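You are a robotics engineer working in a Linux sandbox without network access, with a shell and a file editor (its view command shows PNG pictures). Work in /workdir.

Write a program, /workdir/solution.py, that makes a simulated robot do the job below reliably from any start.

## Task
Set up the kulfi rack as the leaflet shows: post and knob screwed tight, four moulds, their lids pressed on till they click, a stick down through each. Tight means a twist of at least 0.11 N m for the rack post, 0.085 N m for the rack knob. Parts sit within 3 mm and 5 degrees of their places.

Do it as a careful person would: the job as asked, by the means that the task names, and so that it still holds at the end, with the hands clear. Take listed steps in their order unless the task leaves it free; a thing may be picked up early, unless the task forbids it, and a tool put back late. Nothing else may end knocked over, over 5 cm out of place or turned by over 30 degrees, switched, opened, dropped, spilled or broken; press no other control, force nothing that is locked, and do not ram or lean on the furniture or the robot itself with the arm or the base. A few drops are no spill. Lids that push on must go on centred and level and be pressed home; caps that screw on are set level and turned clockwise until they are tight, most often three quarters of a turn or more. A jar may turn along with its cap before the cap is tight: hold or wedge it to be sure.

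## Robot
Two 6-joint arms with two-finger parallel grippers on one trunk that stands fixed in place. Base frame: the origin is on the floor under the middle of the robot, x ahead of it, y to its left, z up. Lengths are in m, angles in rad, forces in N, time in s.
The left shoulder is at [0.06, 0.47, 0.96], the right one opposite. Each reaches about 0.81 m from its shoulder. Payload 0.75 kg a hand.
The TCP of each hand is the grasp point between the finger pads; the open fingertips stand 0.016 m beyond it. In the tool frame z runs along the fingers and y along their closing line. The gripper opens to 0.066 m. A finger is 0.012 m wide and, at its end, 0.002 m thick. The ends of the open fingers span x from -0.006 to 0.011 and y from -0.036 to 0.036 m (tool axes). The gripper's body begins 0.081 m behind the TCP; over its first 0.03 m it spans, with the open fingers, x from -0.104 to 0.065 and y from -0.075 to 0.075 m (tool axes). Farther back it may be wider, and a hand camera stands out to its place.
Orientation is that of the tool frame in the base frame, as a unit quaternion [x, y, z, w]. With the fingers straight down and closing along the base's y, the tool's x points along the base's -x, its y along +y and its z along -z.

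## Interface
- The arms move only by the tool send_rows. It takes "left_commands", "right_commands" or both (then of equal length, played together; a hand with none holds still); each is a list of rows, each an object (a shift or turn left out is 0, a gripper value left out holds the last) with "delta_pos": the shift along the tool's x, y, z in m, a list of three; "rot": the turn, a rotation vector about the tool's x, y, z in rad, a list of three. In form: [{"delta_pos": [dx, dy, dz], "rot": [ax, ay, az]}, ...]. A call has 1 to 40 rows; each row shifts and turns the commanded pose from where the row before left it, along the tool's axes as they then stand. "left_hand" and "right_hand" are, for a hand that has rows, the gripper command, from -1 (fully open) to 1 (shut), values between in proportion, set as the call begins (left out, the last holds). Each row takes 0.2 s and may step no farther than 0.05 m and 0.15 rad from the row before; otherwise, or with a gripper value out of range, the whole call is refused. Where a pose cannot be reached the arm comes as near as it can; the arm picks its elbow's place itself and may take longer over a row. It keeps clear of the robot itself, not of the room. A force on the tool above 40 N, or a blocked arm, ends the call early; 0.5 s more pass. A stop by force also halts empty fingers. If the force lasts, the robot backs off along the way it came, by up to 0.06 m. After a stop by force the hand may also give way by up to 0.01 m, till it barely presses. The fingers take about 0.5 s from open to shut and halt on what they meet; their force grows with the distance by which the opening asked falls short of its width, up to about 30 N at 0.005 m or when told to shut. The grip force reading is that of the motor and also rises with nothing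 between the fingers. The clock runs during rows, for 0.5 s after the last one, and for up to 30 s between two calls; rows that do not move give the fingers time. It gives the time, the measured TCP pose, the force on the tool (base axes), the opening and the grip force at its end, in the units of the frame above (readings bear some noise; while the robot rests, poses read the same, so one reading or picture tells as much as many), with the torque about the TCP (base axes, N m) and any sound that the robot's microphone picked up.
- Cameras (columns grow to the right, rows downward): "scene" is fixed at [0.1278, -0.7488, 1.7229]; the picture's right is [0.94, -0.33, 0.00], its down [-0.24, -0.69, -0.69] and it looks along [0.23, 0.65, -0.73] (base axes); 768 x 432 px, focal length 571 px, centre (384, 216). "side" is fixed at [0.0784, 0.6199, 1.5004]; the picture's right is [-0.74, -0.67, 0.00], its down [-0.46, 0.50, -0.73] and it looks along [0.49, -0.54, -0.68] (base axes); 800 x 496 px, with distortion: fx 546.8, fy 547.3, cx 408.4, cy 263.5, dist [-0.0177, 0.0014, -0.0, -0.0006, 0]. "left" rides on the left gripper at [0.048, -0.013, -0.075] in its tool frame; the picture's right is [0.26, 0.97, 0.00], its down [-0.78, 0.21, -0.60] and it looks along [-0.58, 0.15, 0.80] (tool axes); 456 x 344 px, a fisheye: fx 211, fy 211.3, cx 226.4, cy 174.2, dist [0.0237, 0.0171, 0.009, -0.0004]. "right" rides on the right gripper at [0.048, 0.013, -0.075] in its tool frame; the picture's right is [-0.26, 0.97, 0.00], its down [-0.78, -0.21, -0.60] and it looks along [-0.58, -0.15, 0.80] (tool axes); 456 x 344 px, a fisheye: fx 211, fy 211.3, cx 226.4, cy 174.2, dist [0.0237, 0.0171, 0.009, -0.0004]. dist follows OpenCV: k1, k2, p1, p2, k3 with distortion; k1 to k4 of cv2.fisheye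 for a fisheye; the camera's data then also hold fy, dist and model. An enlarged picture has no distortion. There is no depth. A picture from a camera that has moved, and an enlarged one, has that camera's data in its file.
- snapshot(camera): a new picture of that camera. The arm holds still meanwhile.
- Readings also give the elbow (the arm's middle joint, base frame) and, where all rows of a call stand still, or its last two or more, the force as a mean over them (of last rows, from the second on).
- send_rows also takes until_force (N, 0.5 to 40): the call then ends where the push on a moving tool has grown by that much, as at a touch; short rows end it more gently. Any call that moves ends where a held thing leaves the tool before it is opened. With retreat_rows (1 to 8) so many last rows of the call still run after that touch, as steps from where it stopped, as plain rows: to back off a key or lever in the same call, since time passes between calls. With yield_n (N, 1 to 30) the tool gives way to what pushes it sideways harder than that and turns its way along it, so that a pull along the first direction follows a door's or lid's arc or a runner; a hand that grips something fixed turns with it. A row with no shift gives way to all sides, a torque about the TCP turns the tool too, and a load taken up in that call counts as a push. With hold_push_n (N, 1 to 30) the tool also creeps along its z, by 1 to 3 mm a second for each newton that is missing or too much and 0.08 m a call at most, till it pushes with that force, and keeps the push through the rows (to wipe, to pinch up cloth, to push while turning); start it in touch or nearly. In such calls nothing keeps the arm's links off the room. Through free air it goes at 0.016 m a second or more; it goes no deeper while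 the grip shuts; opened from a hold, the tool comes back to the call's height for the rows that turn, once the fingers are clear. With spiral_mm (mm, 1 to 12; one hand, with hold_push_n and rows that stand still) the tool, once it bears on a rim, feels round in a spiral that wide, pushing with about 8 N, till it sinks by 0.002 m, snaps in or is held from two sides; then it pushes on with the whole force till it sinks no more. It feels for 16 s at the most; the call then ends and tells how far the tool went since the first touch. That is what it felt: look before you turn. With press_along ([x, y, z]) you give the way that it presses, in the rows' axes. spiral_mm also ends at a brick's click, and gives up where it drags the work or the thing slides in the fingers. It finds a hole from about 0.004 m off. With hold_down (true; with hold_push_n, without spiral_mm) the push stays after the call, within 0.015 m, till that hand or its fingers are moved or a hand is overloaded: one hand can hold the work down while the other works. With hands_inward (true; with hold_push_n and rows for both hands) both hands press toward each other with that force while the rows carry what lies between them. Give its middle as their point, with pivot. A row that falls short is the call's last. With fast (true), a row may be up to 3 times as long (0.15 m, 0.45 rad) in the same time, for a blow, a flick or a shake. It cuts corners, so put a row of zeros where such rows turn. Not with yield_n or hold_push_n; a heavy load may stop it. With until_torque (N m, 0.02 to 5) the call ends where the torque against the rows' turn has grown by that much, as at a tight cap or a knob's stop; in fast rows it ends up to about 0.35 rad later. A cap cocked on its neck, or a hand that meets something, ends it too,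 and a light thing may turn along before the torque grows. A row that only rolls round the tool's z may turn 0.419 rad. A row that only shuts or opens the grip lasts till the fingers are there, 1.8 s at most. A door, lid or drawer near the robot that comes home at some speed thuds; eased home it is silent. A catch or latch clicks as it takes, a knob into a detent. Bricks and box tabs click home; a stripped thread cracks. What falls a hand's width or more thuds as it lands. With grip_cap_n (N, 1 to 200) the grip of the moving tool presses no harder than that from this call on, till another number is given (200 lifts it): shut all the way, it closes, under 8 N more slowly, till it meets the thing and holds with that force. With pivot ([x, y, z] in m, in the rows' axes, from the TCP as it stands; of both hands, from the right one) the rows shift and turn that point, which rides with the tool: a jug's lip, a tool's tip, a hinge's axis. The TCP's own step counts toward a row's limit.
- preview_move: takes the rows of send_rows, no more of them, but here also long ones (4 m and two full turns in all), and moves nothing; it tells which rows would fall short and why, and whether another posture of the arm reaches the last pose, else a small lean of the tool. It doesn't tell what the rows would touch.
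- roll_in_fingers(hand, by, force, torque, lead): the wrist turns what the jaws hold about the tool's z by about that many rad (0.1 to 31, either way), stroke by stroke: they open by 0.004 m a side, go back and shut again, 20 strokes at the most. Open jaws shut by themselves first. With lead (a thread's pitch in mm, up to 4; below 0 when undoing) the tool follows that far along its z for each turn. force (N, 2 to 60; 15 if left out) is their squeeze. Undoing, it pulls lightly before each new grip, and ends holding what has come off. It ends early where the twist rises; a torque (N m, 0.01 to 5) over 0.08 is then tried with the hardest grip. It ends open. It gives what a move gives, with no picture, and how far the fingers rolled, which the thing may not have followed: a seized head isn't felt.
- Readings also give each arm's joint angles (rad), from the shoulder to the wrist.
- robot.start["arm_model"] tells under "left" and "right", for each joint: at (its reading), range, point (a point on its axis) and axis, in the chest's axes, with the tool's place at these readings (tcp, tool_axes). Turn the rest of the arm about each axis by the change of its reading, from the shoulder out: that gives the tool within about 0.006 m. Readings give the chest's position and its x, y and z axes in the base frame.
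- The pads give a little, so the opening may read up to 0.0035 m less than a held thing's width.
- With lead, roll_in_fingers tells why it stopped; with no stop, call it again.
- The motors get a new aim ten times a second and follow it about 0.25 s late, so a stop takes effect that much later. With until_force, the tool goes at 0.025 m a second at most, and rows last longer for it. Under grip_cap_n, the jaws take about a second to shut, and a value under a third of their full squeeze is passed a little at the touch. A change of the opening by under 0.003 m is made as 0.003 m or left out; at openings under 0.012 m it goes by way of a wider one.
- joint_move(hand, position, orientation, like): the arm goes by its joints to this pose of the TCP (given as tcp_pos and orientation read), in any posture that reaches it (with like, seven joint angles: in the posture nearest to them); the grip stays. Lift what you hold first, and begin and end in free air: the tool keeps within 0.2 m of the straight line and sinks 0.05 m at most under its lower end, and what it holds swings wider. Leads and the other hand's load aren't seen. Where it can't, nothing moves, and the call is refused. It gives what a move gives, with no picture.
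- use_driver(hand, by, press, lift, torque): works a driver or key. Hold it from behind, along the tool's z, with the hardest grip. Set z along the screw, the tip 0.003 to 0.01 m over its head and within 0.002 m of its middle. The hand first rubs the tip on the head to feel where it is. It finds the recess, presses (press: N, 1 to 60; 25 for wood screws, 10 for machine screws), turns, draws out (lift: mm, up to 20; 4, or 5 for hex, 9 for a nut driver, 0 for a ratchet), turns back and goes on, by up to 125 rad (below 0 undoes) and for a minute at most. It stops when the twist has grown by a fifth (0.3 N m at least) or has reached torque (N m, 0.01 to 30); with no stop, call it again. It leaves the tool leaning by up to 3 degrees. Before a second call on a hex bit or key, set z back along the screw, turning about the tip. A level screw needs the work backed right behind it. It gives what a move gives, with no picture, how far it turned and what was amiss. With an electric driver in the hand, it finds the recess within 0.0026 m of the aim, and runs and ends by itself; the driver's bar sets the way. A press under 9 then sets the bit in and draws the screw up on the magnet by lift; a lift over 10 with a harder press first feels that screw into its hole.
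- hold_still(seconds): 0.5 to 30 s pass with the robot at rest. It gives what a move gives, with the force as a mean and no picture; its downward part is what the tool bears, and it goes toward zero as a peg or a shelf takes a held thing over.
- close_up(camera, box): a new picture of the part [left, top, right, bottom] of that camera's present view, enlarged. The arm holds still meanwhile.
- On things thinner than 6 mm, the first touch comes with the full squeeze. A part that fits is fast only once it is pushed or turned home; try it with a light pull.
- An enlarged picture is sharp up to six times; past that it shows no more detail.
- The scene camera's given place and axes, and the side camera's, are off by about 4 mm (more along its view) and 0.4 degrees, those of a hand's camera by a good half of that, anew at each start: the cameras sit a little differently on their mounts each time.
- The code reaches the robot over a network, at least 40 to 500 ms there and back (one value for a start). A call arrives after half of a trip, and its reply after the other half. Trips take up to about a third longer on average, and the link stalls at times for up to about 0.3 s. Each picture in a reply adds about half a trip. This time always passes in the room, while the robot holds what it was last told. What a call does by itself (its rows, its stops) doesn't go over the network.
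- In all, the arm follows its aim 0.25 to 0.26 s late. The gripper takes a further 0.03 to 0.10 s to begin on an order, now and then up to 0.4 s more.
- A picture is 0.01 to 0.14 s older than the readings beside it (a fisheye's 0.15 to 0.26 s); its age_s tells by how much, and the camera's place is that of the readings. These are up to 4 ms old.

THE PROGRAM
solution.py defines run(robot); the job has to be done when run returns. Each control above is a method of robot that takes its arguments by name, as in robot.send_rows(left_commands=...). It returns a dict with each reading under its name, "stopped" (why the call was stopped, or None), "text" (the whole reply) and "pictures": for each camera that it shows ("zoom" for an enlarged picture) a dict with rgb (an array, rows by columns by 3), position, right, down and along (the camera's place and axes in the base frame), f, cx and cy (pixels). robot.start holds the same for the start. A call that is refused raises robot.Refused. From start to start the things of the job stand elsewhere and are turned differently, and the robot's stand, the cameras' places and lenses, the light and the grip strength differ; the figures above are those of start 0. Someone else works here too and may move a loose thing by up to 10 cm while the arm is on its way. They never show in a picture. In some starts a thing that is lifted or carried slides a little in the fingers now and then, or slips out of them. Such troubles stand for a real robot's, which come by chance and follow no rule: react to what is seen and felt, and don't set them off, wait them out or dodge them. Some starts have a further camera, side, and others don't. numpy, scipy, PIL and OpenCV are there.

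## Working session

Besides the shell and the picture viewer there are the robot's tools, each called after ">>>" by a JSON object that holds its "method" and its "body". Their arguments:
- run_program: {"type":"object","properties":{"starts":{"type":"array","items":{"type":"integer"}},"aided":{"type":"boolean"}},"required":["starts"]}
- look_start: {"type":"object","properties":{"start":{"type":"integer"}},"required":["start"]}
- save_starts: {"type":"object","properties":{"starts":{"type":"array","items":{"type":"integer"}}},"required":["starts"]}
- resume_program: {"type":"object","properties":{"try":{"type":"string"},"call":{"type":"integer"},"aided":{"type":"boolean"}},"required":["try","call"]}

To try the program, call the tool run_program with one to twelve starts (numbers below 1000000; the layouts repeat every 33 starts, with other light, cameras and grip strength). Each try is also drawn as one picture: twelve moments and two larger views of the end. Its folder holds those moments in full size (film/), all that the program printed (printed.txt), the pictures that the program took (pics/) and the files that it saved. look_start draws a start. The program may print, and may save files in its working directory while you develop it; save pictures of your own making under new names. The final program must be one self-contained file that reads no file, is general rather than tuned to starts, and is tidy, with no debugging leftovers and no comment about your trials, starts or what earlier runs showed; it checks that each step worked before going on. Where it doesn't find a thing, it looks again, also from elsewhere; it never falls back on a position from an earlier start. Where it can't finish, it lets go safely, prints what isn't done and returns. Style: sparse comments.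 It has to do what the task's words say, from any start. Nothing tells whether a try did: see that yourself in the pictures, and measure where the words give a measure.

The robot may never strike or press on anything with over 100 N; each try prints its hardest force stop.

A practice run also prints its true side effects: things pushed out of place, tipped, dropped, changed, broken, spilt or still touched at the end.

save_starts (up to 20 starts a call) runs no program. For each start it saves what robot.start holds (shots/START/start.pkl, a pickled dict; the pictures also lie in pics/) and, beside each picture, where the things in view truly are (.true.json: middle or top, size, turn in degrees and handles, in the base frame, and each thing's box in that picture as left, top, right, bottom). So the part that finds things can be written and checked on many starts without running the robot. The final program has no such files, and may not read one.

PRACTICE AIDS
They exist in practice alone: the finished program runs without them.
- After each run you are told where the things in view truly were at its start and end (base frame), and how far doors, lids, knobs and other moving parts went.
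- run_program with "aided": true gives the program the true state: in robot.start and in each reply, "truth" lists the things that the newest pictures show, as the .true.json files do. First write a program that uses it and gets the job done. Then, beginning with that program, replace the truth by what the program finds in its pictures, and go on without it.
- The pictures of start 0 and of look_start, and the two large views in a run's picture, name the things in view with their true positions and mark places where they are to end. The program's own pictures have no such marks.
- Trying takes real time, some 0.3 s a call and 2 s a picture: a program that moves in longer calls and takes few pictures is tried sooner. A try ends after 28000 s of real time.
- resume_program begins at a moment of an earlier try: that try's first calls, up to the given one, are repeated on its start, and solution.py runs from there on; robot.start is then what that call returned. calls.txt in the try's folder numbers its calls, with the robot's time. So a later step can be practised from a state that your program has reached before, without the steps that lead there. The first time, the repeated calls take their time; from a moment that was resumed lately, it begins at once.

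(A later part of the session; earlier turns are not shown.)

```bash
cd /workdir; sed -n 520,830p dev/job.py
```

```text
        arm.move(arm.pose.shifted(Z * (arm.clear - arm.pose.p[2])), step=.006)
        hook(self, arm)  #D
        self.measure(arm, slide=.002, pivot=.05)

    def slipping(self, arm, pose, slide, pivot):
        """The spread of the held part at a pose: it may slide between the pads and pivot about their closing line."""
        return pivoting(arm.pose.R * [1, .5, 1] * slide, arm.pose.R * [.6, 1, .6] * pivot, pose.z * arm.part.height)

    def measure(self, arm, anchors=None, point=None, slide=.0005, pivot=.004):
        """Finds the held part, which may have slid and pivoted by so much or more; given a point, the other hand looks there too."""
        part, before = arm.part, arm.part.local
        A = self.slipping(arm, part.pose, slide, pivot)
        fit = self.look(arm, {part: np.linalg.cholesky(part.cov + A @ A.T)}, anchors)
        if fit.belies(part, .5):
            fitted, grip = part.local, before @ (Z * part.height)
            poses = [arm.pose @ Pose(grip, about(1, a)) @ Pose(-grip) @ before for a in sorted(np.arange(-1.5, 1.6, .25), key=abs)]
            share = self.refine(part, [(pose, self.slipping(arm, pose, .004, .12)) for pose in poses], [self.sight], .62)
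            if share > max(fit.seen(part) + .05, .35):
                fit = self.look(arm, {part: self.slipping(arm, part.pose, .0015, .025)}, anchors)
            else:
                part.local = fitted
        depth = np.r_[unit(part.pose.p - fit.camera.pose.p), 0, 0, 0] * .002
        part.cov = fit.covariance(part) + np.outer(depth, depth) + loose(.0003, .003) ** 2
        if part.local.z @ before.z < np.cos(.2):
            raise Trouble(f'the {part.name} has turned in the fingers')
        if point is not None:
            part.cov = self.look(self.other(arm), {part: np.linalg.cholesky(part.cov)}, anchors, (point, .035)).covariance(part)
        return fit

    def aim(self, arm, foot):
        """The hand's pose with the held part's foot at a point, righting the part if it leans."""
        part = arm.part
        if (part.carried @ part.local.z)[2] < np.cos(.025):
            part.carried = swing(part.carried @ part.local.z, Z) @ part.carried
        return Pose(foot - part.carried @ (part.local @ part.foot), part.carried)

    def let_go(self, arm, carrier, pose, opening=None):
        part, arm.part = arm.part, None
        part.ride(carrier)
        part.pose = pose
        arm.grip(opening or part.opening - .006)
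        arm.move(arm.pose.lifted(.04), step=.006)
        arm.clear = 0

    def put_down(self, arm, place):
        """Sets the held part on the bench."""
        part = arm.part
        place = (self.berth(arm, part, part.local.inv, place)[0] or place @ part.local.inv) @ part.local
        at = lambda height: place.shifted(Z * height) @ part.local.inv
        self.go(arm, at(.05), then=[at(0)])
        self.measure(arm, slide=.002, pivot=.05)
        self.review()
        arm.move(at(.04), at(.005))
        arm.move(at(-.001), step=.002, free=False)
        self.let_go(arm, None, place)
        part.lost = True
        self.look(arm)
        if part.upright:
            self.locate(part, [self.sight])

    def watch_over(self, arm, mouth, at, under):
        """Sets the other hand where it sees a mouth, aslant to this hand's own view; tells whether it could."""
        part, watcher = arm.part, self.other(arm)
        poses = (arm.pose, at.shifted(Z * part.entry), at)[:2 + isinstance(part, Stick)]
        own = unit(mouth - poses[1] @ arm.mount.p)
        points = mouth + np.vstack([ring(z, .014)[0][::14] for z in (-.004, .004)])
        aslant = lambda pose: (beyond(abs(unit(mouth - pose @ watcher.mount.p) @ own), .55, .15)
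                               + beyond(np.linalg.norm(mouth - pose.p), .15, .08))
        keep = [body for pose in poses for body in arm.bodies(pose, part.opening)]
        return self.watch(watcher, points, (50, 65), (.14, .2), [part] + under, keep, aslant)

    def hover(self, arm, seat, under, within, watched=True):
        """Brings the held part's foot just over the mouth of a seat; returns that mouth, and again if the other hand sees it."""
        part = arm.part
        mouth = seat @ (part.foot + Z * part.entry)
        off = lambda: apart(part.pose @ part.foot, mouth)
        at = self.berth(arm, part, part.local.inv, seat, under)[0]
        if not at:
            raise Trouble(f'no room for the hand with the {part.name}')
        part.carried, part.drop = at.R, (at @ part.local).p[2] - seat.p[2]
        self.go(arm, self.aim(arm, mouth + Z * .035 + (mouth - self.rack.pose.p) * [.3, .3, 0]), then=[at])
        if self.measure(arm, slide=.002, pivot=.05).belies(self.rack, .4):
            before = self.rack.pose
            self.check_rack(self.look(arm, {self.rack: flat(.005, .06)}))
            if np.linalg.norm(before @ [.05, .05, 0] - self.rack.pose @ [.05, .05, 0]) > .003:
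                raise Trouble('the rack has shifted')
        point = mouth if watched and self.watch_over(arm, mouth, at, under) else None
        for height in .018, .011, .007, .005, .004:
            arm.move(self.aim(arm, mouth + Z * height))
            self.measure(arm, under, point)
            log('over', (part.pose @ part.foot - mouth) * 1000, part.pose.z)  #D
            if height < .015 and off() < within and part.pose.z[2] > np.cos(.035):
                break
        for heights in [.003], [.013, .008, .003], [.013, .008, .003]:
            for height in heights:
                arm.move(self.aim(arm, mouth + Z * height))
            log('over', (part.pose @ part.foot - mouth) * 1000, part.pose.z)  #D
            if off() < within + .0012:
                break
        return mouth, point

    def enter(self, arm, mouth, depth, under, point):
        """Lowers the held part's foot that deep into a mouth, feeling round for it if need be."""
        part, low = arm.part, mouth - Z * (depth + .002)
        circle = [low + .0012 * (X * np.cos(a) + Y * np.sin(a)) for a in np.linspace(0, 2 * np.pi, 9)]
        for way in [low], circle + [low]:
            arm.move(*[self.aim(arm, p) for p in way], step=.001, free=False)
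            self.measure(arm, under, point, .001, .02)
            foot = part.pose @ part.foot
            log('enter', (foot - mouth) * 1000, part.pose.z)  #D
            if mouth[2] - foot[2] > .55 * depth and apart(foot, mouth) < .0025:
                return
            if apart(foot, mouth) > .004:
                break
        raise Trouble(f'the {part.name} did not go in')

    def straddle(self, part):
        """Sets the open right hand upright round the post or the knob."""
        arm = self.right
        R = pointing(bearing(arm.shoulder, part.pose.p), 0)
        at = lambda height: Pose(part.pose @ [0, 0, part.height + part.depth + height], R)
        if np.linalg.norm(arm.pose.p - at(.045).p) > .012:
            self.go(arm, at(.045), part.opening, [at(0) @ turn for turn in turns(60)])
        self.check_rack(self.look(arm, {self.rack: flat(.003, .03)}))
        self.review()
        if self.in_way(self.rack.pose.p, .004):
            raise Trouble('something lies too near the rack')
        arm.move(at(.02), opening=part.opening)
        self.look(arm)
        arm.move(at(.005))
        arm.settle(at(0), .0008)

    def leave_rack(self, doubt):
        """Lifts the open right hand, and finds the rack, whose turn is known only to within doubt."""
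        arm = self.right
        arm.roll(-arm.angles[5])
        arm.move(arm.pose.shifted(Z * .045), step=.006)
        self.look(arm, only=[self.board, self.blocks] + self.unused(Mould))
        trials = [(self.rack.pose @ Pose(R=about(2, a)), flat(.004, .08)) for a in np.arange(-doubt, doubt + .01, .2)]
        self.refine(self.rack, trials, [self.sight])
        self.check_rack(self.look(arm, {self.rack: flat(.002, .02)}))

    def clearance(self, body, spot):
        """How far a body keeps from the rack while that is slid to the spot and turned there."""
        P, way = body.points[::3, :2], np.linspace(self.rack.pose.p, spot, 8)[1:, :2]
        slid = np.abs((P[:, None] - way) @ self.rack.pose.R[:2, :2]).max(2).min() - .072
        return min(slid, np.linalg.norm(P - spot[:2], axis=1).min() - .102)

    def in_way(self, spot, margin):
        return [part for part in self.unused((Lid, Knob)) if not part.lost and self.clearance(part, spot) < margin]


# ---------------------------------------------------------------- the job

class Job(Hands):
    spot = None

    def survey(self):
        self.find_board()
        for kind, seats in STORES.items():
            for part, seat in zip([part for part in self.parts if part.name == kind], seats):
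                part.pose, part.lost = self.board.pose @ seat, False
        self.search(4)

    def choose_spot(self):
        """Where the rack is within easy reach of both arms and free to turn."""
        def cost(spot):
            free = min(self.clearance(body, spot) for body in [self.blocks, self.cradles] + self.unused(Mould))
            return (beyond(apart(spot, self.right.shoulder), .47, .03) + beyond(apart(spot, self.left.shoulder), .63, .05)
                    + beyond(-spot[0], -.36, .02) + beyond(-free, -.03, .01)
                    + 1.2 * len(self.in_way(spot, .012)) + 3 * apart(spot, self.rack.pose.p))

        return min((self.board.pose @ [u, v, 0] for u in np.arange(-.09, .07, .015) for v in np.arange(-.2, .07, .015)), key=cost)

    def make_room(self, spot, margin):
        """Puts aside what lies in the rack's way."""
        for _ in range(5):
            self.set_right()
            if not (self.left.part or self.right.part or self.in_way(spot, margin)):
                return
            self.put_aside(self.in_way(spot, margin), spot)
        raise Trouble('the way is still not clear')

    def set_right(self):
        """Finds what is lost, turns overturned lids back and settles which end of a lying stick to take."""
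        for _ in range(4):
            self.search()
            held = [arm.part for arm in self.arms if arm.part]
            lids = [part for part in held or self.unused(Lid) if isinstance(part, Lid) and part.overturned]
            if not lids:
                break
            self.turn_over(lids[0])
        else:
            raise Trouble('a lid lies overturned')
        for stick in [stick for stick in self.unused(Stick) if not (stick.upright or held)]:
            first, cost, stick.pose = stick.pose, self.effort([stick]), stick.reversed()
            if cost <= self.effort([stick]) + 2:
                stick.pose = first

    def turn_over(self, lid):
        """Takes a lid by its rim and lets it go just over the board, as nearly upright as the hand can bring it."""
        if self.effort([lid]) == np.inf:
            lid.lost = True
            raise Trouble('no way to take an overturned lid')
        arm, _, holds = min(self.choices([lid]), key=lambda choice: choice[2][0][0])
        if not arm.part:
            self.pick(arm, lid, holds[0][1])
        places = [place.p for _, place in self.free_places(lid, self.spot, arm)]
        poses = [Pose(p + Z * height - R @ (lid.local @ (Z * lid.middle)), R)
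                 for p, height, skew, tilt, roll in product(places[:4], (.03, .045, .06, .075), range(-60, 61, 30), range(0, 100, 10), (0, 180))
                 for R in [pointing(bearing(arm.shoulder, p) + skew, tilt, roll)]]
        cost = lambda pose: beyond(np.arccos((pose @ lid.local).z[2]), .5, .25) + 40 * ((pose @ lid.local).p[2] - BOARD_TOP)
        pose = self.room([lid]).best(arm, poses, WIDEST, (0, .03), cost)[0]
        if not pose:
            raise Trouble('no room to turn a lid over')
        log('## turn over', pose @ lid.local, pose)  #D
        self.go(arm, pose.shifted(Z * .04), then=[pose])
        self.look(arm)
        arm.move(pose)
        lid.lost = True
        self.let_go(arm, None, lid.pose, WIDEST)

    def effort(self, parts):
        return min([holds[0][0] for _, _, holds in self.choices(parts)], default=np.inf)

    def choices(self, parts):
        """What each arm could best take, or what one holds, as (arm, part, holds)."""
        found = [(arm, arm.part, [(0, arm.part.local.inv)]) for arm in self.arms if arm.part]
        return found or [choice for choice in [(arm, *self.holds(arm, parts)) for arm in self.arms] if choice[2]]

    def put_aside(self, parts, spot):
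        """Takes the handiest of the parts, or what is in hand, to a free place."""
        ways = [(cost, arm, part, grasp) for arm, part, holds in self.choices(parts) for cost, grasp in holds]
        found, limit = None, np.inf
        for cost, arm, part, grasp in sorted(ways, key=lambda way: way[0])[:8]:
            for price, place in self.free_places(part, spot, arm):
                if cost + price < limit:
                    total = cost + price + self.berth(arm, part, grasp, place, limit=limit - cost - price)[1]
                    if total < limit:
                        found, limit = (arm, part, grasp, place), total
        if not found:
            raise Trouble('no way to put a part aside')
        arm, part, grasp, place = found
        log('## clear', part.name, part.pose, arm.name, place, limit)  #D
        if not arm.part:
            self.pick(arm, part, grasp)
        self.put_down(arm, place)

    def uncover(self, parts):
        """If the sticks hinder taking the parts, moves the worst of them to the post's empty block."""
        def cost(stick):
            stick.lost = True
            least, stick.lost = self.effort(parts), False
            return least

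        now, sticks = self.effort(parts), self.unused(Stick)
        if now > 3 and sticks and not self.block_taken():
            stick = min(sticks, key=cost)
            log('uncover', now, cost(stick))  #D
            if cost(stick) + 2.5 < now:
                self.put_aside([stick], self.spot)

    def free_places(self, part, spot, arm):
        """The best few places on the board for putting a part aside, as (cost, pose); lying, its foot is toward the arm."""
        others = Obstacles([body for body in self.things([part]) if body in self.parts + [self.blocks, self.cradles]])
        user = {Knob: self.left, Lid: self.right}.get(type(part), arm)
        grid = [self.board.pose @ [u, v, 0] for u, v in product(np.arange(-.14, .15, .02), np.arange(-.39, .4, .02))]
        reach = lambda p: (beyond(apart(p, user.shoulder), .4, .15) + beyond(apart(p, arm.shoulder), .5, .08)
                           + 2 * apart(p, part.pose.p))
        grid = [p for p in grid if reach(p) < 12 and apart(p, spot) > .148]
        ways = [(0, 0)] * (not part.leans[0]) + [(part.leans[0] or part.leans[1], skew) for skew in (-50, 0, 50)] * (part.name != 'lid')
        best = [(0, self.board.pose @ STORES['post'][0])] * (isinstance(part, (Post, Stick)) and not self.block_taken())
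        for lean, skew in ways:
            found, rest = [], part.rest(lean)
            for p in grid[::1 + 2 * bool(lean)]:
                body = part.at(Pose(p, about(2, np.radians(bearing(arm.shoulder, p) + skew))) @ rest)
                on_board = (np.abs(self.board.pose.inv @ body.points)[:, :2] < BOARD_HALF).all()
                free = on_board and self.clearance(body, spot) > .02 and others.gap([body], .05, .008)
                if free > .008:
                    found.append((reach(p) + beyond(-free, -.05, .025) + 4 * bool(lean), body.pose))
            best += sorted(found, key=lambda pair: pair[0])[:3 if lean else 6]
        return best

    def block_taken(self):
        hole = self.board.pose @ STORES['post'][0]
        return any(part.upright and apart(part.pose.p, hole.p) < .015 for part in self.unused((Post, Stick)))

    def bring_rack(self):
        """Slides the rack to the work spot, by the web between two holes."""
        arm, rack = self.right, self.rack
        self.search()
        self.spot = self.choose_spot()
        log('spot', self.spot * 1000, [apart(self.spot, a.shoulder).round(3) for a in self.arms])  #D
        self.make_room(self.spot, .012)
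        if apart(self.spot, rack.pose.p) < .01:
            return
        grasps = [turn @ Pose([-.038, 0, PLATE + .006], pointing(0, tilt)) for turn in turns(90) for tilt in range(0, 50, 10)]
        shift = (self.spot - rack.pose.p) * [1, 1, 0]
        pose = self.room([rack]).best(arm, [rack.pose @ grasp for grasp in grasps], .058,
                                      extra=lambda pose: 5 * pose.z[2] + arm.strain(pose.shifted(shift)))[0]
        if not pose:
            raise Trouble('the rack is out of reach')
        grasp = rack.pose.inv @ pose
        self.go(arm, pose.shifted(Z * .05), .058, [pose, pose.shifted(shift)])
        self.check_rack(self.look(arm, {rack: flat(.003, .02)}))
        self.review()
        arm.settle((rack.pose @ grasp).shifted(Z * .022), .0015, .003)
        self.look(arm)
        arm.move(rack.pose @ grasp)
        arm.grip(0)
        if not .028 < arm.opening < .039:
```

```bash
cd /workdir; sed -n 830,1090p dev/job.py; cat dev/devlog.py dev/drops.py dev/stop.py dev/plan.py
```

```text
        if not .028 < arm.opening < .039:
            raise Trouble('the fingers missed the rack')
        held = arm.pose.inv @ rack.pose
        try:
            arm.move(arm.pose.shifted((self.spot - rack.pose.p) * [1, 1, 0] + Z * .002), step=.005, free=False)
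        finally:
            pose = arm.pose @ held
            rack.pose = Pose([*pose.p[:2], BOARD_TOP], swing(pose.z, Z) @ pose.R)
        arm.grip(.058)
        arm.move(arm.pose.shifted(Z * .05), step=.006, still=2)
        self.check_rack(self.look(arm, {rack: flat(.005, .06)}))
        if apart(self.spot, rack.pose.p) > .02:
            raise Trouble('the rack did not come along')

    def below(self, kind, hole):
        """What a part of that kind is put on."""
        parts = [part for part in self.parts if part.hole == hole and part.carrier is self.rack]
        return {Knob: parts, Stick: [part for part in parts if isinstance(part, Lid)]}.get(kind) or parts + [self.rack]

    def fetch(self, kind):
        """Takes a part of that kind in hand, after turning the rack if need be; returns the arm and the hole to fill."""
        self.set_right()
        if any(arm.part and not isinstance(arm.part, kind) for arm in self.arms):
            self.put_aside([], self.spot)
            self.set_right()
        if kind is Lid:
            self.uncover(self.unused(Lid))
        for may_turn in kind not in (Post, Knob) and not self.right.part, False, False:
            self.set_right()
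            holes = self.open_holes(kind)
            hands = self.choices([part for part in self.unused(kind) if part.hole] or self.unused(kind))
            if not hands:
                for part in self.unused(kind):
                    part.lost = part.doubt is FALLEN
                if may_turn:
                    self.spin(30)
                raise Trouble(f'no way to take a {kind.__name__.lower()}')
            easiest = min(hands, key=lambda hand: hand[2][0][0])
            ways = []
            for (arm, part, holds), hole in product(hands, holes):
                way = (easiest[2][0][0] + 3 if may_turn else np.inf,)
                for cost, grasp in holds:
                    if cost < way[0]:
                        cost += self.berth(arm, part, grasp, self.seat(kind, hole), self.below(kind, hole), way[0] - cost)[1]
                        way = (cost, arm, part, grasp, hole) if cost < way[0] else way
                ways += [way] * (len(way) > 1)
            log('plan', kind.__name__, easiest[0].name, easiest[2][0][0], [(round(float(w[0]), 1), w[1].name[0]) for w in ways])  #D
            if ways:
                far = lambda way: apart(self.seat(kind, way[4]).p, way[1].shoulder)
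                _, arm, part, grasp, hole = min(ways, key=lambda way: way[0] - 30 * far(way) * may_turn)
                if not arm.part:
                    self.pick(arm, part, grasp)
                return arm, hole
            if not may_turn or kind is Lid and easiest[2][0][0] > 1 and len(easiest[2]) < 5:
                self.put_aside([easiest[1]], self.spot)
            else:
                self.offer(easiest[0], holes)
        raise Trouble(f'no way to bring a {kind.__name__.lower()} to its place')

    def offer(self, arm, holes):
        """Turns the rack till these holes face the arm."""
        def aside(turn):
            at = self.rack.pose
            angles = [bearing(at.p, at @ [*hole, 0]) - turn - bearing(at.p, arm.shoulder) for hole in holes]
            return sorted(abs((a + 180) % 360 - 180) for a in angles)[:2][-1] + turn / 50

        self.spin(min(range(15, 266, 5), key=aside))

    def spin(self, degrees):
        """Turns the rack by its knob, always the way that tightens."""
        angle, knob, hand = np.radians(degrees), self.parts[1], self.right
        log('## spin', degrees)  #D
        if not self.left.part:
            self.make_room(self.rack.pose.p, .006)
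        self.straddle(knob)
        hand.roll(-angle / 2 - hand.angles[5])
        hand.grip(0)
        back = (self.spot - self.rack.pose.p) * [1, 1, 0]
        hand.move(hand.pose.shifted(Z * .007 + unit(back) * min(np.linalg.norm(back), .005)), free=False)
        before = hand.angles[5]
        try:
            hand.roll(angle, .15)
        finally:
            self.rack.pose = self.rack.pose @ Pose(R=about(2, before - hand.angles[5]))
        hand.grip(knob.opening)
        self.leave_rack(.2)

    def release(self, arm, hole, watched, height=0.):
        """Lets the held part go at its seat, or that far above it, and looks whether it sits there; if not, it counts as lost."""
        part, arm.part.hole = arm.part, hole
        seat = lambda: self.seat(type(part), hole).shifted(Z * height)
        self.let_go(arm, self.rack, seat())
        free = {self.rack: flat(.001, .01), part: np.diag([.001, .001, .003, .03, .03, .001])}
        fit = self.look(self.other(arm) if watched else arm, free, focus=(seat() @ (part.foot + Z * (part.entry + .01)), .06))
        off, share = seat().inv @ part.pose, fit.seen(part)
        log('left at', off, share)  #D
        if not isinstance(part, Lid) and (share < .2 or abs(off.p[2]) > .004 or off.z[2] < np.cos(.12)):
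            part.ride(None)
            part.lost = True
            raise Trouble(f'the {part.name} does not sit right')
        part.pose = seat()

    def set_on(self, kind):
        """Stands the post or the knob on its stud."""
        arm, hole = self.fetch(kind)
        part, under = arm.part, self.below(kind, hole)
        mouth, point = self.hover(arm, self.seat(kind, hole), under, .0008)
        self.enter(arm, mouth, part.catch, under, point)
        part.turned = 0
        self.release(arm, hole, point is not None, kind.entry - kind.catch)

    def screw(self, part):
        """Turns the post or the knob down, till it is so tight that the rack turns along under the hand's push."""
        arm = self.right
        self.search()
        if apart(self.rack.pose.p, self.spot) > .04:
            self.bring_rack()
        if part.carrier is not self.rack:
            self.set_on(type(part))
        self.make_room(self.rack.pose.p, .006)
        self.straddle(part)
        arm.roll(-2.4 - arm.angles[5])
        twist = lambda: arm.reply['right_wrist_torque'][2]
        tight = False
        while not tight and part.turned < part.thread + 14:
            for i, angle in enumerate([4.8] if part.turned + 6 < part.thread else [1.2] * 4):
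                part.turned += arm.roll(angle, .4, .00016, .0015 * (i == 0), None if i else 0)
                log('  turned', part.turned, twist(), arm.opening * 1000)  #D
                if not arm.holds(part):
                    part.ride(None)
                    part.lost = True
                    raise Trouble(f'the {part.name} is not on its stud')
                if twist() > .13:
                    tight = twist() > .28 or self.tighten(twist)
                    break
            arm.send([arm.aim @ Pose(-Z * .0015)] * (1 + 4 * tight), part.opening if tight else None)
            if not tight:
                arm.roll(-2.4 - arm.angles[5], opening=part.opening - .008)
        part.local = Pose(Z * (part.level + (part.entry - part.catch) * (part.turned < .7 * part.thread)))
        self.leave_rack(.8)
        if not tight or part.turned < .7 * part.thread:
            part.turned = 0
            raise Trouble(f'the {part.name} did not screw down')

    def tighten(self, twist):
        """Pushes harder, which holds the rack better, till the twist is well over what is asked."""
        arm, pushed = self.right, 0
        for push in 0, .003, .003, .004:
            if arm.angles[5] < 2.65:
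                arm.roll(.25, .1, press=push)
                pushed += push
                log('  twist', twist())  #D
                if twist() > .21 or twist() < .09:
                    break
        tight = twist() > .21
        arm.send([arm.aim @ Pose(-Z * pushed)])
        return tight

    def put_mould(self):
        arm, hole = self.fetch(Mould)
        part, seat = arm.part, self.seat(Mould, hole)
        mouth = self.hover(arm, seat, [self.rack], .004, False)[0]
        for depth in .016, .045:
            arm.move(self.aim(arm, mouth - Z * depth), free=False)
            self.measure(arm, [self.rack], None, .001, .02)
            if (part.pose @ part.foot)[2] > mouth[2] - depth + .01:
                raise Trouble('the mould did not go in')
        arm.move(self.aim(arm, seat @ part.foot + Z * part.drop), step=.003, free=False)
        log('foot', part.drop, (part.pose.p - seat.p) * 1000, part.pose.z)  #D
        self.release(arm, hole, False)

    def put_lid(self):
        arm, hole = self.fetch(Lid)
        part, seat, under = arm.part, self.seat(Lid, hole), self.below(Lid, hole)
        mouth, point = self.hover(arm, seat, under, .001)
        self.enter(arm, mouth, .006, under, point)
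        home = self.aim(arm, seat.p)
        for newtons in 12, 22, 27, 32, 36:
            arm.press(home, newtons)
            if 'snap' in arm.reply['text'] or 'click' in arm.reply['text']:
                break
        else:
            raise Trouble('the lid did not click')
        log('snap', newtons, (part.pose.p - seat.p) * 1000)  #D
        arm.press(home, newtons + 3)
        arm.press(arm.pose, -1.5)
        self.release(arm, hole, point is not None)

    def put_stick(self):
        arm, hole = self.fetch(Stick)
        part, seat, under = arm.part, self.seat(Stick, hole), self.below(Stick, hole)
        mouth, point = self.hover(arm, seat, under, .0012)
        self.enter(arm, mouth, .012, under, point)
        arm.move(self.aim(arm, seat.p + Z * .008), free=False)
        for beyond_seat in .003, .008, .014:
            arm.move(self.aim(arm, seat.p - Z * beyond_seat), step=.002, free=False)
            log('foot', (part.pose.p - seat.p) * 1000, part.pose.z)  #D
            if part.pose.p[2] < seat.p[2] + .0015:
                break
        if part.pose.p[2] > seat.p[2] + .006:
            raise Trouble('the stick did not go down')
        self.release(arm, hole, point is not None)

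    def fill(self, kind, count):
        """Sees to it that so many parts of a kind are in the rack."""
        self.search()
        if len(self.placed(kind)) < count:
            {Mould: self.put_mould, Lid: self.put_lid, Stick: self.put_stick}[kind]()

    def recover(self):
        """Brings the hands back into free air, with what they still hold."""
        for arm in self.arms:
            arm.sync()
            if arm.part and not arm.holds(arm.part):
                arm.part.ride(None)
                arm.part.lost, arm.part = True, None
            if not arm.part and arm.squeeze > 5:
                arm.grip(min(arm.opening + .02, WIDEST))
            if arm.pose.p[2] < arm.clear - .005:
                arm.move(arm.pose.shifted(Z * (arm.clear - arm.pose.p[2])), step=.005, free=False)

    def attempt(self, step, tries=10):
        for again in range(tries):
            try:
                if again:
                    self.recover()
                step()
                return True
            except (Trouble, self.robot.Refused) as trouble:
                self.trouble = trouble
                log('TROUBLE', trouble)  #D
        return False

    def stand_down(self):
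        for arm in self.arms:
            if arm.part:
                self.put_down(arm, arm.part.origin)
        for arm in self.arms:
            self.park(arm)

    def run(self):
        post, knob = self.parts[:2]
        steps = [('finding the parts', self.survey), ('bringing the rack within reach', self.bring_rack),
                 ('the post', partial(self.screw, post)), ('the knob', partial(self.screw, knob))]
        steps += [(f'{kind.__name__.lower()} {n}', partial(self.fill, kind, n)) for kind in (Mould, Lid, Stick) for n in range(1, 5)]
        self.recover()
        for i, (name, step) in enumerate(steps):
            mark(self, name)  #D
            if not self.attempt(step):
                print(f'Stopped, as {self.trouble}. Not done:', ', '.join(name for name, _ in steps[i:]))
                self.attempt(self.recover, 1)
                break
        else:
            print('The kulfi rack is set up.')
        self.attempt(self.stand_down, 3)


def run(robot):
    Job(robot).run()
import pickle, time, traceback
LOG=open('log.txt','w'); REC=[]; FR=[]; NOW=[0]; TRUTH={}
def fmt(x):
    if isinstance(x,Pose): return f'<{np.round(x.p*1000,1).tolist()} z{np.round(x.z,3).tolist()}>'.replace(', ',' ')
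    if isinstance(x,np.ndarray): return '['+' '.join(f'{v:.4g}' for v in np.round(x.ravel(),3 if abs(x).max()<1.01 else 2 if abs(x).max()<7 else 1)+0)+']'
    if isinstance(x,(float,np.floating)): return f'{x:.3g}'
    if isinstance(x,(tuple,list)): return '('+' '.join(fmt(v) for v in x)+')'
    return str(x)
def log(*a): print(*[fmt(x) for x in a],file=LOG,flush=True)
def trace(A,aim,what,*a):
    r=A.reply; e=aim.twist_to(A.read); NOW[0]=r['time_s']
    extra=[l for l in r['text'].split('\n') if not l.startswith(('stops so far','left_','right_','chest','time_s','left joints','right joints'))]
    log(' .',round(r['time_s']),A.name[0],what,*[x for x in a if x],(A.pose.p*1000).round(1),'lag',(e[:3]*1000).round(),'F',A.force.round(),'Tz',r[A.name+'_wrist_torque'][2],'op',round(A.opening*1e4)/10,round(A.squeeze),*extra)
def record(A,pic,box,reply,cam=None):
    pic=dict(pic); pic['rgb']=cv2.imencode('.jpg',np.ascontiguousarray(pic['rgb'][...,::-1]),[1,93,cv2.IMWRITE_JPEG_SAMPLING_FACTOR,0x111111])[1]
    REC.append(dict(pic=pic,cam=cam or A.name,zoom=box,arm=A.name,op=A.opening,hand=(A.pose.p,A.pose.R),eye=(A.camera()[0].p,A.camera()[0].R),truth=reply.get('truth'),t=NOW[0]))
def sighted(A,f,before,free):
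    t=before.twist_to(f.camera.pose); o=f.outlines[0]
    REC[-1].update(eye=(f.camera.pose.p,f.camera.pose.R),uv=o.uv.astype(np.float32),w=f.weight.astype(np.float32),bodies=[(b.name,b.pose.p,b.pose.R) for b in f.bodies],before=(before.p,before.R))
    log('pic',len(REC)-1,A.name[0],'zoom' if REC[-1]['zoom'] else '',(t[:3]*1000).round(1),np.degrees(t[3:]).round(1),len(f.weight),round(float(f.weight.mean()),2) if len(f.weight) else 0,*[(b.name,b.pose,int((f.owner==f.bodies.index(b)).sum()),round(float(f.seen(b)),2)) for b in free])
def friction(A,free,start,goal):
    q=A.angles; FR.append(dict(arm=A.name,q=q,load=A.loads(q),lag=A.joints(A.aim)[0]-q,side=A.side.copy(),free=free,moved=q-start,miss=A.chain(goal)[0].p-A.read.p,slack=A.slack.copy()))
STOP=None
def mark(J,name):
    log('##',name,'t',round(NOW[0]),'cpu',round(time.process_time()))
    if name==STOP: raise Trouble('stop')
def run(robot):
    try: Job(robot).run()
    except Exception: log(traceback.format_exc()); print('CRASH',traceback.format_exc()[-150:])
    finally:
        mark(None,'end'); pickle.dump(dict(rec=REC,start=robot.start,fr=FR),open('rec.pkl','wb'))
def hook(J,arm): pass
RNG=np.random.default_rng(); DONE={}
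def hook(J,arm):
    p=arm.part; n=DONE[p.name]=DONE.get(p.name,0)+1; u=RNG.random()
    drop=n==1 and u<dict(post=.4,knob=.5,mould=.5,lid=.4,stick=.8)[p.name] or n==3 and p.name in('mould','stick') and u<.4
    if not drop and u<.75: return
    log('## HOOK','drop' if drop else 'slide',p.name)
    held=arm.opening
    if drop and p.name in('post','stick','knob'): arm.move(arm.pose.twisted(np.r_[RNG.normal(0,.004,2),0,RNG.normal(0,.05,3)]))
    row=lambda v,k: arm.note(J.robot.send_rows(**{arm.name+'_commands':[{}]*k,arm.name+'_hand':v}))
    if drop: row(1-2*min(held+.008,.066)/.066,2)
    else: row(1-2*min(p.width+RNG.uniform(-.0008,.0001),.066)/.066,1)
    arm.grip(0)
STOP='the post'
# ---------------------------------------------------------------- planning

class Room:
    """What a hand has to keep clear of; the fingertips may come close to the things in floor."""

    def __init__(self, bodies, floor):
        self.all, self.floor = Obstacles(bodies), Obstacles([b for b in bodies if b in floor])
        self.rest = Obstacles([b for b in bodies if b not in floor])

    def gap(self, arm, pose, opening, least=.002):
        tips, *hand = arm.bodies(pose, opening)
        gap = self.all.gap(hand, .014, least)
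        if gap > least:
            gap = min(self.rest.gap([tips], gap, least), self.floor.gap([tips], .006) + .0085)
        return gap

    def best(self, arm, poses, opening, lifts=(0, .02, .05), extra=lambda pose: 0, limit=np.inf):
        """The cheapest of the poses, counting the way down to it, and its cost."""
        strains = [max(arm.strain(pose.lifted(h)) for h in (lifts[0], lifts[-1])) + extra(pose) for pose in poses]
        found = None
        for i in np.argsort(strains):
            cost = strains[i]
            for h in lifts:
                if cost < limit:
                    gap = self.gap(arm, poses[i].lifted(h), opening)
                    cost = max(cost, strains[i] + beyond(-gap, -.014, .005) if gap > .003 else np.inf)
            if cost < limit:
                found, limit = poses[i], cost
        return found, limit if found else np.inf


def route(arm, goal, bodies, opening):
    """Joint angles on a free way to the goal."""
    obstacles, ends = Obstacles(bodies), (arm.pose, goal)
    first, last = (arm.joints(pose)[0] for pose in ends)

    def gap(pose, least=-1):
        load = [arm.part.at(pose @ arm.part.local)] if arm.part else []
        return obstacles.gap(arm.bodies(pose, opening) + load, .045, least)

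    spare = [gap(pose) - .003 for pose in ends]
    lift, fold, rng = np.eye(6)[1], np.array([0, -1, 1.2, 0, 0, 0]), np.random.default_rng(0)
    ways = [(first - a * lift, last - b * lift) for a, b in ((0, 0), (.08, .08), (0, .16), (.16, 0), (.16, .16), (.28, .28))]
    ways += [(first - a * lift, first - a * lift + b * fold, last - a * lift + b * fold, last - a * lift)
             for a in (.1, .25) for b in (.3, .6)]
    backs = [[arm.joints(end.shifted(d))[0] for d in (Z * .05 - end.z * .05, Z * .12 - end.z * .1)] for end in ends]
    ways += [(a, b) for a in backs[0] for b in backs[1]] + [(*backs[0], *backs[1][::-1])]
    for a, b, share in rng.uniform(0, [.3, .3, 1], (25, 3)):
        middle = first + share * (last - first) - .3 * lift + rng.normal(0, [.25, .2, .3, .2, .3, .2])
        ways.append((first - a * lift, np.clip(middle, [-2, -.9, .3, -2.7, .25, -2.8], [2, 1.3, 2.5, 2.7, 2.05, 2.8]), last - b * lift))
    for (margin, growth), way in product(((.04, .3), (.02, .15), (.01, .03))[not arm.part:], ways):
        path = arm.sweep(first, *way, last)
        for q in sorted(path, key=lambda q: rng.random()):
            pose = arm.chain(q)[0]
            need = min(margin, *(s + growth * np.linalg.norm(pose.p - end.p) for s, end in zip(spare, ends)))
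            if gap(pose, need) < need:
                break
        else:
            return path
    log('no way', spare, obstacles.nearest, first, last)  #D
    return None
```

```bash
cd /workdir; cat dev/arm.py dev/mdl.py
```

```text
# ---------------------------------------------------------------- arms

UPPER_ARM, FOREARM, HAND = .3059, .3, .1997
WRIST_TO_TOOL = np.array([[0., 0, 1], [0, 1, 0], [-1, 0, 0]])
WIDEST = .066


def pointing(heading, tilt, roll=0.):
    """Tool axes: fingers down, tipped forward toward the heading, rolled about themselves (degrees)."""
    heading, tilt, roll = np.radians([heading, tilt, roll])
    return about(2, heading) @ about(1, -tilt) @ np.diag([-1., 1, -1]) @ about(2, roll)


def about(axis, a):
    c, s = np.cos(a), np.sin(a)
    return np.array([[1, 0, 0], [0, c, -s], [0, s, c]] if axis == 0 else
                    [[c, 0, s], [0, 1, 0], [-s, 0, c]] if axis == 1 else [[c, -s, 0], [s, c, 0], [0, 0, 1]])


def beyond(value, limit, scale):
    return (np.maximum(value - limit, 0) / scale) ** 2


class Arm:
    """One arm with its camera. Poses are true ones; the readings are corrected by a Kalman filter."""

    # joint offsets, sag of four joints, camera mount, shift against the board, and what is left near the present pose
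    SPREAD = np.r_[.02, .02, .02, .05, .04, .05, .002, .003, .01, .01, [.003] * 3, [.004] * 3,
                   .008, .008, .003, [.0008] * 3, [.002] * 3]

    def __init__(self, robot, name):
        self.robot, self.name = robot, name
        model, chest = robot.start['arm_model'][name], np.array(robot.start['chest position'])
        self.shoulder = chest + model['point'][1]
        tool = Pose(chest + model['tcp'], Rotation.from_matrix(np.array(model['tool_axes']).T).as_matrix())
        self.lens = View(robot.start['pictures'][name])
        self.mount = tool.inv @ self.lens.read
        self.palm = [loft(sections, np.sign(self.mount.p[1])) for sections in PALM]
        self.state, self.cov = np.zeros(len(self.SPREAD)), np.diag(self.SPREAD ** 2)
        self.read, self.aim, self.shunned = tool, None, []
        self.slack, self.side = np.zeros(6), np.zeros(6)
        self.tool, self.part, self.clear = Body('tool', []), None, 0.
        self.note(robot.start)

    def joints(self, pose):
        """Joint angles for a pose (the arm taken as straight where it is out of reach), and the wrist's distance."""
        d = pose.p - HAND * pose.z - self.shoulder
        far, heading = np.linalg.norm(d), np.arctan2(d[1], d[0])
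        bend = np.arccos(np.clip((far ** 2 - UPPER_ARM ** 2 - FOREARM ** 2) / (2 * UPPER_ARM * FOREARM), -1, 1))
        lean = np.arctan2(np.hypot(d[0], d[1]), d[2]) - np.arctan2(FOREARM * np.sin(bend), UPPER_ARM + FOREARM * np.cos(bend))
        M = (about(2, heading) @ about(1, lean + bend - np.pi / 2)).T @ pose.R @ WRIST_TO_TOOL.T
        return np.array([heading, lean, bend, np.arctan2(M[1, 0], -M[2, 0]), np.arccos(np.clip(M[0, 0], -1, 1)),
                         np.arctan2(M[0, 1], M[0, 2])]), far

    def chain(self, q):
        """The tool's pose, and a point on and the direction of each joint's axis."""
        R, p, points, axes = np.eye(3), self.shoulder, [], []
        for a, axis, length in zip(q - [0, np.pi / 2, 0, 0, 0, 0], (2, 1, 1, 0, 1, 0), (0, UPPER_ARM, 0, FOREARM, 0, HAND)):
            points.append(p)
            axes.append(R[:, axis])
            R = R @ about(axis, a)
            p = p + length * R[:, 0]
        return Pose(p, R @ WRIST_TO_TOOL), np.array(points), np.array(axes)

    def strain(self, pose):
        """What a pose costs for being near the arm's limits, or near one where it was stopped; infinite beyond the limits."""
        q, far = self.joints(pose)
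        near = np.array([far, -far, q[1], abs(q[3]), -q[4], q[4], abs(q[5])])
        if (near > [.597, -.2, 1.36, 2.7, -.25, 2.05, 2.85]).any():
            return np.inf
        stops = sum(np.linalg.norm(pose.p - bad.p) < .04 and np.trace(pose.R @ bad.R.T) > 2.85 for bad in self.shunned)
        return beyond(near, [.55, -.3, 1.15, 1.5, -.6, 1.8, 1.6], [.025, .08, .15, 1.2, .3, .25, 1.2]).sum() + 2 * stops

    def bodies(self, pose, opening):
        """Fingertips, the rest of the hand, and the forearm."""
        elbow, wrist = self.chain(self.joints(pose)[0])[1][3:5]
        return [Body('tips', fingers(opening)[:2], pose), Body('hand', fingers(opening)[2:] + self.palm, pose),
                Body('forearm', LINK, Pose(elbow, swing(Z, wrist - elbow)))]

    def loads(self, q):
        tool, points, axes = self.chain(q)
        weights = [(.8, (points[1] + points[2]) / 2), (.7, (points[2] + 2 * points[4]) / 3), (.75, tool @ [-.02, 0, -.1])]
        moments = np.array([9.81 * sum(m * (c - points[j]) for m, c in weights[min(j - 1, 2):]) for j in range(1, 5)])
        return moments[:, 0] * axes[1:5, 1] - moments[:, 1] * axes[1:5, 0]

    def corrected(self, read, state):
        q = self.joints(read)[0]
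        true = self.chain(q + state[:6] + np.r_[0, state[6:10] * self.loads(q), 0])[0]
        return (true @ (self.chain(q)[0].inv @ read)).shifted(state[16:19]).twisted(state[19:])

    def eye(self, state):
        return self.mount.twisted(state[10:16])

    @property
    def pose(self):
        return self.tool.pose

    def as_read(self, pose):
        read = pose
        for _ in range(4):
            read = read.twisted(self.corrected(read, self.state).twist_to(pose))
        return read

    def camera(self):
        """The camera's pose, and how it hangs on the filter's state."""
        states = self.state + np.eye(len(self.state) + 1, len(self.state), -1) * 1e-5
        at = [self.corrected(self.read, s) @ self.eye(s) for s in states]
        return at[0], np.array([at[0].twist_to(other) for other in at[1:]]).T / 1e-5

    def learn(self, H, change, cov):
        """Takes over a picture's estimate: H @ state has changed by so much and now has this covariance."""
        before = H @ self.cov @ H.T
        gain = self.cov @ H.T @ np.linalg.inv(before)
        self.state = self.state + gain @ change
        self.cov = self.cov - gain @ (before - cov) @ gain.T
        self.tool.pose = self.corrected(self.read, self.state)

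    def take(self, read):
        moved = self.read.twist_to(read)
        way = np.linalg.norm(moved[:3]) / .15 + np.linalg.norm(moved[3:]) / .8
        kept = np.r_[np.ones(19), np.full(6, np.exp(-way))]
        self.state, self.read, self.angles = self.state * kept, read, self.joints(read)[0]
        self.cov = self.cov * np.outer(kept, kept) + np.diag((1 - kept ** 2) * self.SPREAD ** 2)
        self.cov[16:18, 16:18] += np.eye(2) * .0003 ** 2
        self.tool.pose = self.corrected(read, self.state)

    def note(self, reply):
        self.reply, n = reply, self.name
        self.take(Pose(reply[n + '_tcp_pos'], Rotation.from_quat(reply[n + '_orientation']).as_matrix()))
        self.opening, self.squeeze, self.force = reply[n + '_opening'], reply[n + '_grasp_force'], np.array(reply[n + '_force'])
        return reply

    def send(self, aims, opening=None, turn=.145):
        """Commands a row for each aim, or more where the step is too long."""
        grip = {} if opening is None else {self.name + '_hand': float(np.clip(1 - 2 * opening / WIDEST, -1, 1))}
        rows = []
        for aim in aims:
            t = self.aim.twist_to(aim)
            n = int(max(np.linalg.norm(t[:3]) / .048, np.linalg.norm(t[3:]) / turn)) + 1
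            rows += [{'delta_pos': (t[:3] / n @ self.aim.toward(aim, i / n).R).tolist(),
                      'rot': (t[3:] / n @ self.aim.R).tolist()} for i in range(n)]
            self.aim = aim
        aim, self.aim = self.aim, None
        for i in range(0, len(rows), 40):
            self.note(self.robot.send_rows(**{self.name + '_commands': rows[i:i + 40]}, **grip))
            trace(self, aim, 'send', len(rows), opening is not None and f'open {opening:.3f}')  #D
            if self.part and not self.holds(self.part):
                raise Trouble(f'the {self.part.name} has left the fingers')
            if self.reply['stopped'] or 'out of reach' in self.reply['text']:
                self.shunned.append(self.pose)
                raise Trouble(f'the {self.name} arm was stopped')
        self.aim = aim

    def holds(self, part):
        return .2 * part.width < self.opening < part.width + .005

    def torques(self, q, force):
        tool, points, axes = self.chain(q)
        return (axes * np.cross(tool.p - points, force)).sum(1)

    def play(self, q, push=0):
        """How far the command has to lead each joint against its load, and half the width of its dead band."""
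        load = np.r_[0, self.loads(q), 0] - push
        return (self.slack - [0, .004, 0, 0, 0, 0] - load * [0, .0032, .0013, .003, .009, 0],
                [.0015, .005, .003, .002, .003, .002] + abs(load) * [0, .0018, .0006, 0, 0, 0])

    def sync(self):
        """Makes the commanded pose known again; where that is refused, the hand rises a little first."""
        for _ in range(5):
            if self.aim:
                return
            aim, like = self.chain(self.angles + self.play(self.angles)[0])[0], self.reply[self.name + '_joint angles']
            try:
                self.note(self.robot.joint_move(hand=self.name, position=aim.p.tolist(), like=like,
                                                orientation=Rotation.from_matrix(aim.R).as_quat().tolist()))
                self.aim, self.side = aim, np.zeros(6)
            except self.robot.Refused:
                self.note(self.robot.send_rows(**{self.name + '_commands': [{'delta_pos': (.02 * Z @ self.read.R).tolist()}]}))
            trace(self, aim, 'sync', bool(self.aim))  #D
        raise Trouble(f'the {self.name} arm is stuck')

    def follow(self, path, still=1, free=True, opening=None):
        """Goes through joint angles as read, leading each joint by its friction, which it learns in free air."""
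        start = turning = self.angles
        aims = []
        for q in path:
            sag, band = self.play(q)
            self.side = np.where(abs(q - turning) > .0005 + .15 * band, np.sign(q - turning), self.side)
            step = ((q - turning) * self.side > 0) * (q - turning)
            turning = turning + step
            self.slack *= np.exp(-np.linalg.norm(step[:3]) / 2)
            aims.append(self.chain(q + sag + self.side * band)[0])
        self.send(aims + aims[-1:] * still, opening)
        miss = path[-1] - self.angles
        friction(self, free, start, path[-1])  #D
        if free and np.linalg.norm(self.chain(path[-1])[0].p - self.read.p) > .025:
            raise Trouble(f'the {self.name} arm did not arrive')
        if free:
            moving = (miss * self.side > 0) | (abs(self.angles - start) > .003)
            self.slack += np.clip([.35, .6, .5, .15, .3, .15] * miss * moving, -.008, .008)

    def press(self, pose, newtons):
        """Leans toward a pose so as to push straight down there with about that force."""
        q = self.joints(self.as_read(pose))[0]
        push = self.torques(q, -Z * newtons)
        sag, band = self.play(q, push)
        self.side = np.where(abs(push) > .2, np.sign(push), self.side)
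        aim = self.chain(q + sag + self.side * band)[0]
        self.send([self.aim.toward(aim, share) for share in (.25, .5, .75, 1, 1)])

    def move(self, *poses, step=.004, **options):
        """Goes in straight lines."""
        reads = [self.read]
        for goal in map(self.as_read, poses):
            at, t = reads[-1], reads[-1].twist_to(goal)
            n = int(max(np.linalg.norm(t[:3]) / step, np.linalg.norm(t[3:]) / .1)) + 1
            reads += [at.twisted(t * (i + 1) / n) for i in range(n)]
        self.follow([self.joints(read)[0] for read in reads[1:]], **options)

    def sweep(self, *corners):
        """Joint angles along straight lines between the corners, about a row apart."""
        path = []
        for a, b in zip(corners, corners[1:]):
            n = int(np.max(abs(b - a) / [.07, .07, .1, .13, .12, .14])) + 1
            path += list(np.linspace(a, b, n + 1)[1:])
        return path

    def settle(self, pose, within=.001, height=.002):
        for _ in range(3):
            self.move(pose)
            miss = self.pose.twist_to(pose)
            if np.hypot(*miss[:2]) < within and abs(miss[2]) < height and np.linalg.norm(miss[3:]) < .02:
                return

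    def roll(self, angle, step=.4, sink=0., press=0., opening=None):
        """Sets the grip, goes in by press and turns the wrist alone, sinking for each radian; returns the angle made."""
        n, before = int(abs(angle) / step) + 1, self.angles[5]
        aims = [self.aim] * (opening is not None) * 5 + [self.aim @ Pose(Z * press)]
        self.send(aims + [aims[-1] @ Pose(Z * sink * a, about(2, a)) for a in np.linspace(0, angle, n + 1)[1:]], opening, .41)
        return self.angles[5] - before

    def grip(self, opening):
        self.send([self.aim] * 4, opening)

    def picture(self, focus=None):
        """The camera's view, or the part of it around a focus (point, radius)."""
        box = None
        if focus:
            Q = self.camera()[0].inv @ focus[0]
            half = np.clip(self.lens.f[0] * focus[1] / np.linalg.norm(Q), 38, 150)
            middle = np.clip(self.lens.px(Q), half, self.lens.size - half)
            box = np.r_[middle - half, middle + half].astype(int).tolist()
        reply = self.robot.close_up(camera=self.name, box=box) if box else self.robot.snapshot(camera=self.name)
        view = View(reply['pictures']['zoom' if box else self.name])
        self.take(view.read @ self.mount.inv)
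        record(self, reply['pictures']['zoom' if box else self.name], box, reply)  #D
        return view
def turned(stuff, *steps):
    """A lathed part from (z0, z1, r0[, r1]) in millimetres."""
    return [Cone(stuff, *np.array(step) / 1000) for step in steps]


BOARD_TOP, BOARD_HALF = .742, np.array([.18, .43])
PLATE = .0967
HOLES = [(i * .038, j * .038) for i in (-1, 1) for j in (-1, 1)]
RACK = ([box(STEEL, (-.072, .072), (-.072, .072), (PLATE - .0025, PLATE), holes=HOLES, bore=.0214),
         box(STEEL, (-.072, .072), (-.072, .072), (0, .005)), Cone(STEEL, PLATE, .105, .0025)]
        + [Cone(STEEL, .005, PLATE - .0025, .003, at=(i * .0665, j * .0665)) for i in (-1, 1) for j in (-1, 1)])
POST = turned(STEEL, (0, 70.3, 6.55), (70.3, 73, 9, 11.2), (73, 97.5, 11.2), (97.5, 100, 11.2, 9.8), (100, 108.5, 2.5))
KNOB = turned(BLACK, (0, 15, 9.9), (15, 25.5, 18), (25.5, 28.5, 18, 11), (28.5, 30, 11, 3))
MOULD = turned(STEEL, (-82.8, 0, 8.1, 20.8), (0, 2.9, 26), (2.9, 14.4, 21.9))
LID = turned(PINK, (0, 9.8, 25.3), (9.8, 14, 24.9), (14, 22.3, 7.3))
STICK = turned(BAMBOO, (0, 135, 2.5))
BOARD = [box(GREEN, (-.18, .18), (-.43, .43), (-.012, 0))]
BLOCKS = [box(WOOD, (-.131, -.099), (.184, .216), (0, .03)), box(WOOD, (.095, .125), (-.3025, -.1625), (0, .04))]
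CRADLES = [box(WOOD, (u - .0045, u + .0045), (v - w, v + w), (0, h))
           for v in .15 + .075 * np.arange(4) for u, w, h in ((-.003, .019, .026), (.0455, .024, .019))]
# how the parts sit in the board's blocks and cradles
STORES = dict(post=[Pose([-.115, .2, 0])], mould=[Pose([.0515, .15 + .075 * i, .033], swing(Z, X)) for i in range(4)],
              stick=[Pose([.11, -.18 - .035 * i, 0]) for i in range(4)])
TABLE = [box(WOOD, (-.2, .42), (-.85, .47), (-.04, -.012))]
BACKDROP = [Hull(OTHER, [(x, y, z) for x, z in ((.222, -.012), (.365, .255), (.42, .255), (.42, -.012)) for y in (-.13, .5)]),
            Cone(OTHER, -.012, .21, .135, at=(.335, -.53)), box(OTHER, (.42, .5), (-1, 1), (-.1, 1))]
STAND = [box(BLACK, (-.25, .183), (-.61, .61), (.78, .84))]


def loft(sections, side=1, out=0):
    """A black solid through the sections (z, x0, x1, y0, y1), in millimetres."""
    return Hull(BLACK, [(x / 1000, side * (y + out) / 1000, z / 1000) for z, x0, x1, *ys in sections for x in (x0, x1) for y in ys])


@lru_cache(None)
def jaws(millimetres):
    return [loft(sections, side, millimetres / 2) for sections in (TIPS, KNUCKLES) for side in (-1, 1)]


def fingers(opening):
    return jaws(round(opening * 4000) / 4)


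TIPS = (16.03, -1.35, 8.43, .06, 2.11), (-20, -14.12, 15.81, 3.54, 17.57)
KNUCKLES = (-19, -15, 17, 3, 19), (-40, -23, 27, 5, 27), (-56, -29, 29, 6, 28), (-80, -29, 29, 6, 28)
PALM = [((-75, -22, 18, -75, 75), (-108, -33, 28, -75, 75)), ((-85, -38, 15, -22, 22), (-140, -38, 25, -22, 22)),
        ((-93, -112, -62, -23, 23), (-135, -112, -30, -23, 23)), ((-72, 45, 67, 2, 24), (-100, 25, 67, 2, 24)),
        ((-135, -40, 40, -40, 40), (-230, -40, 40, -40, 40))]
LINK = turned(BLACK, (0, 300, 35))
```

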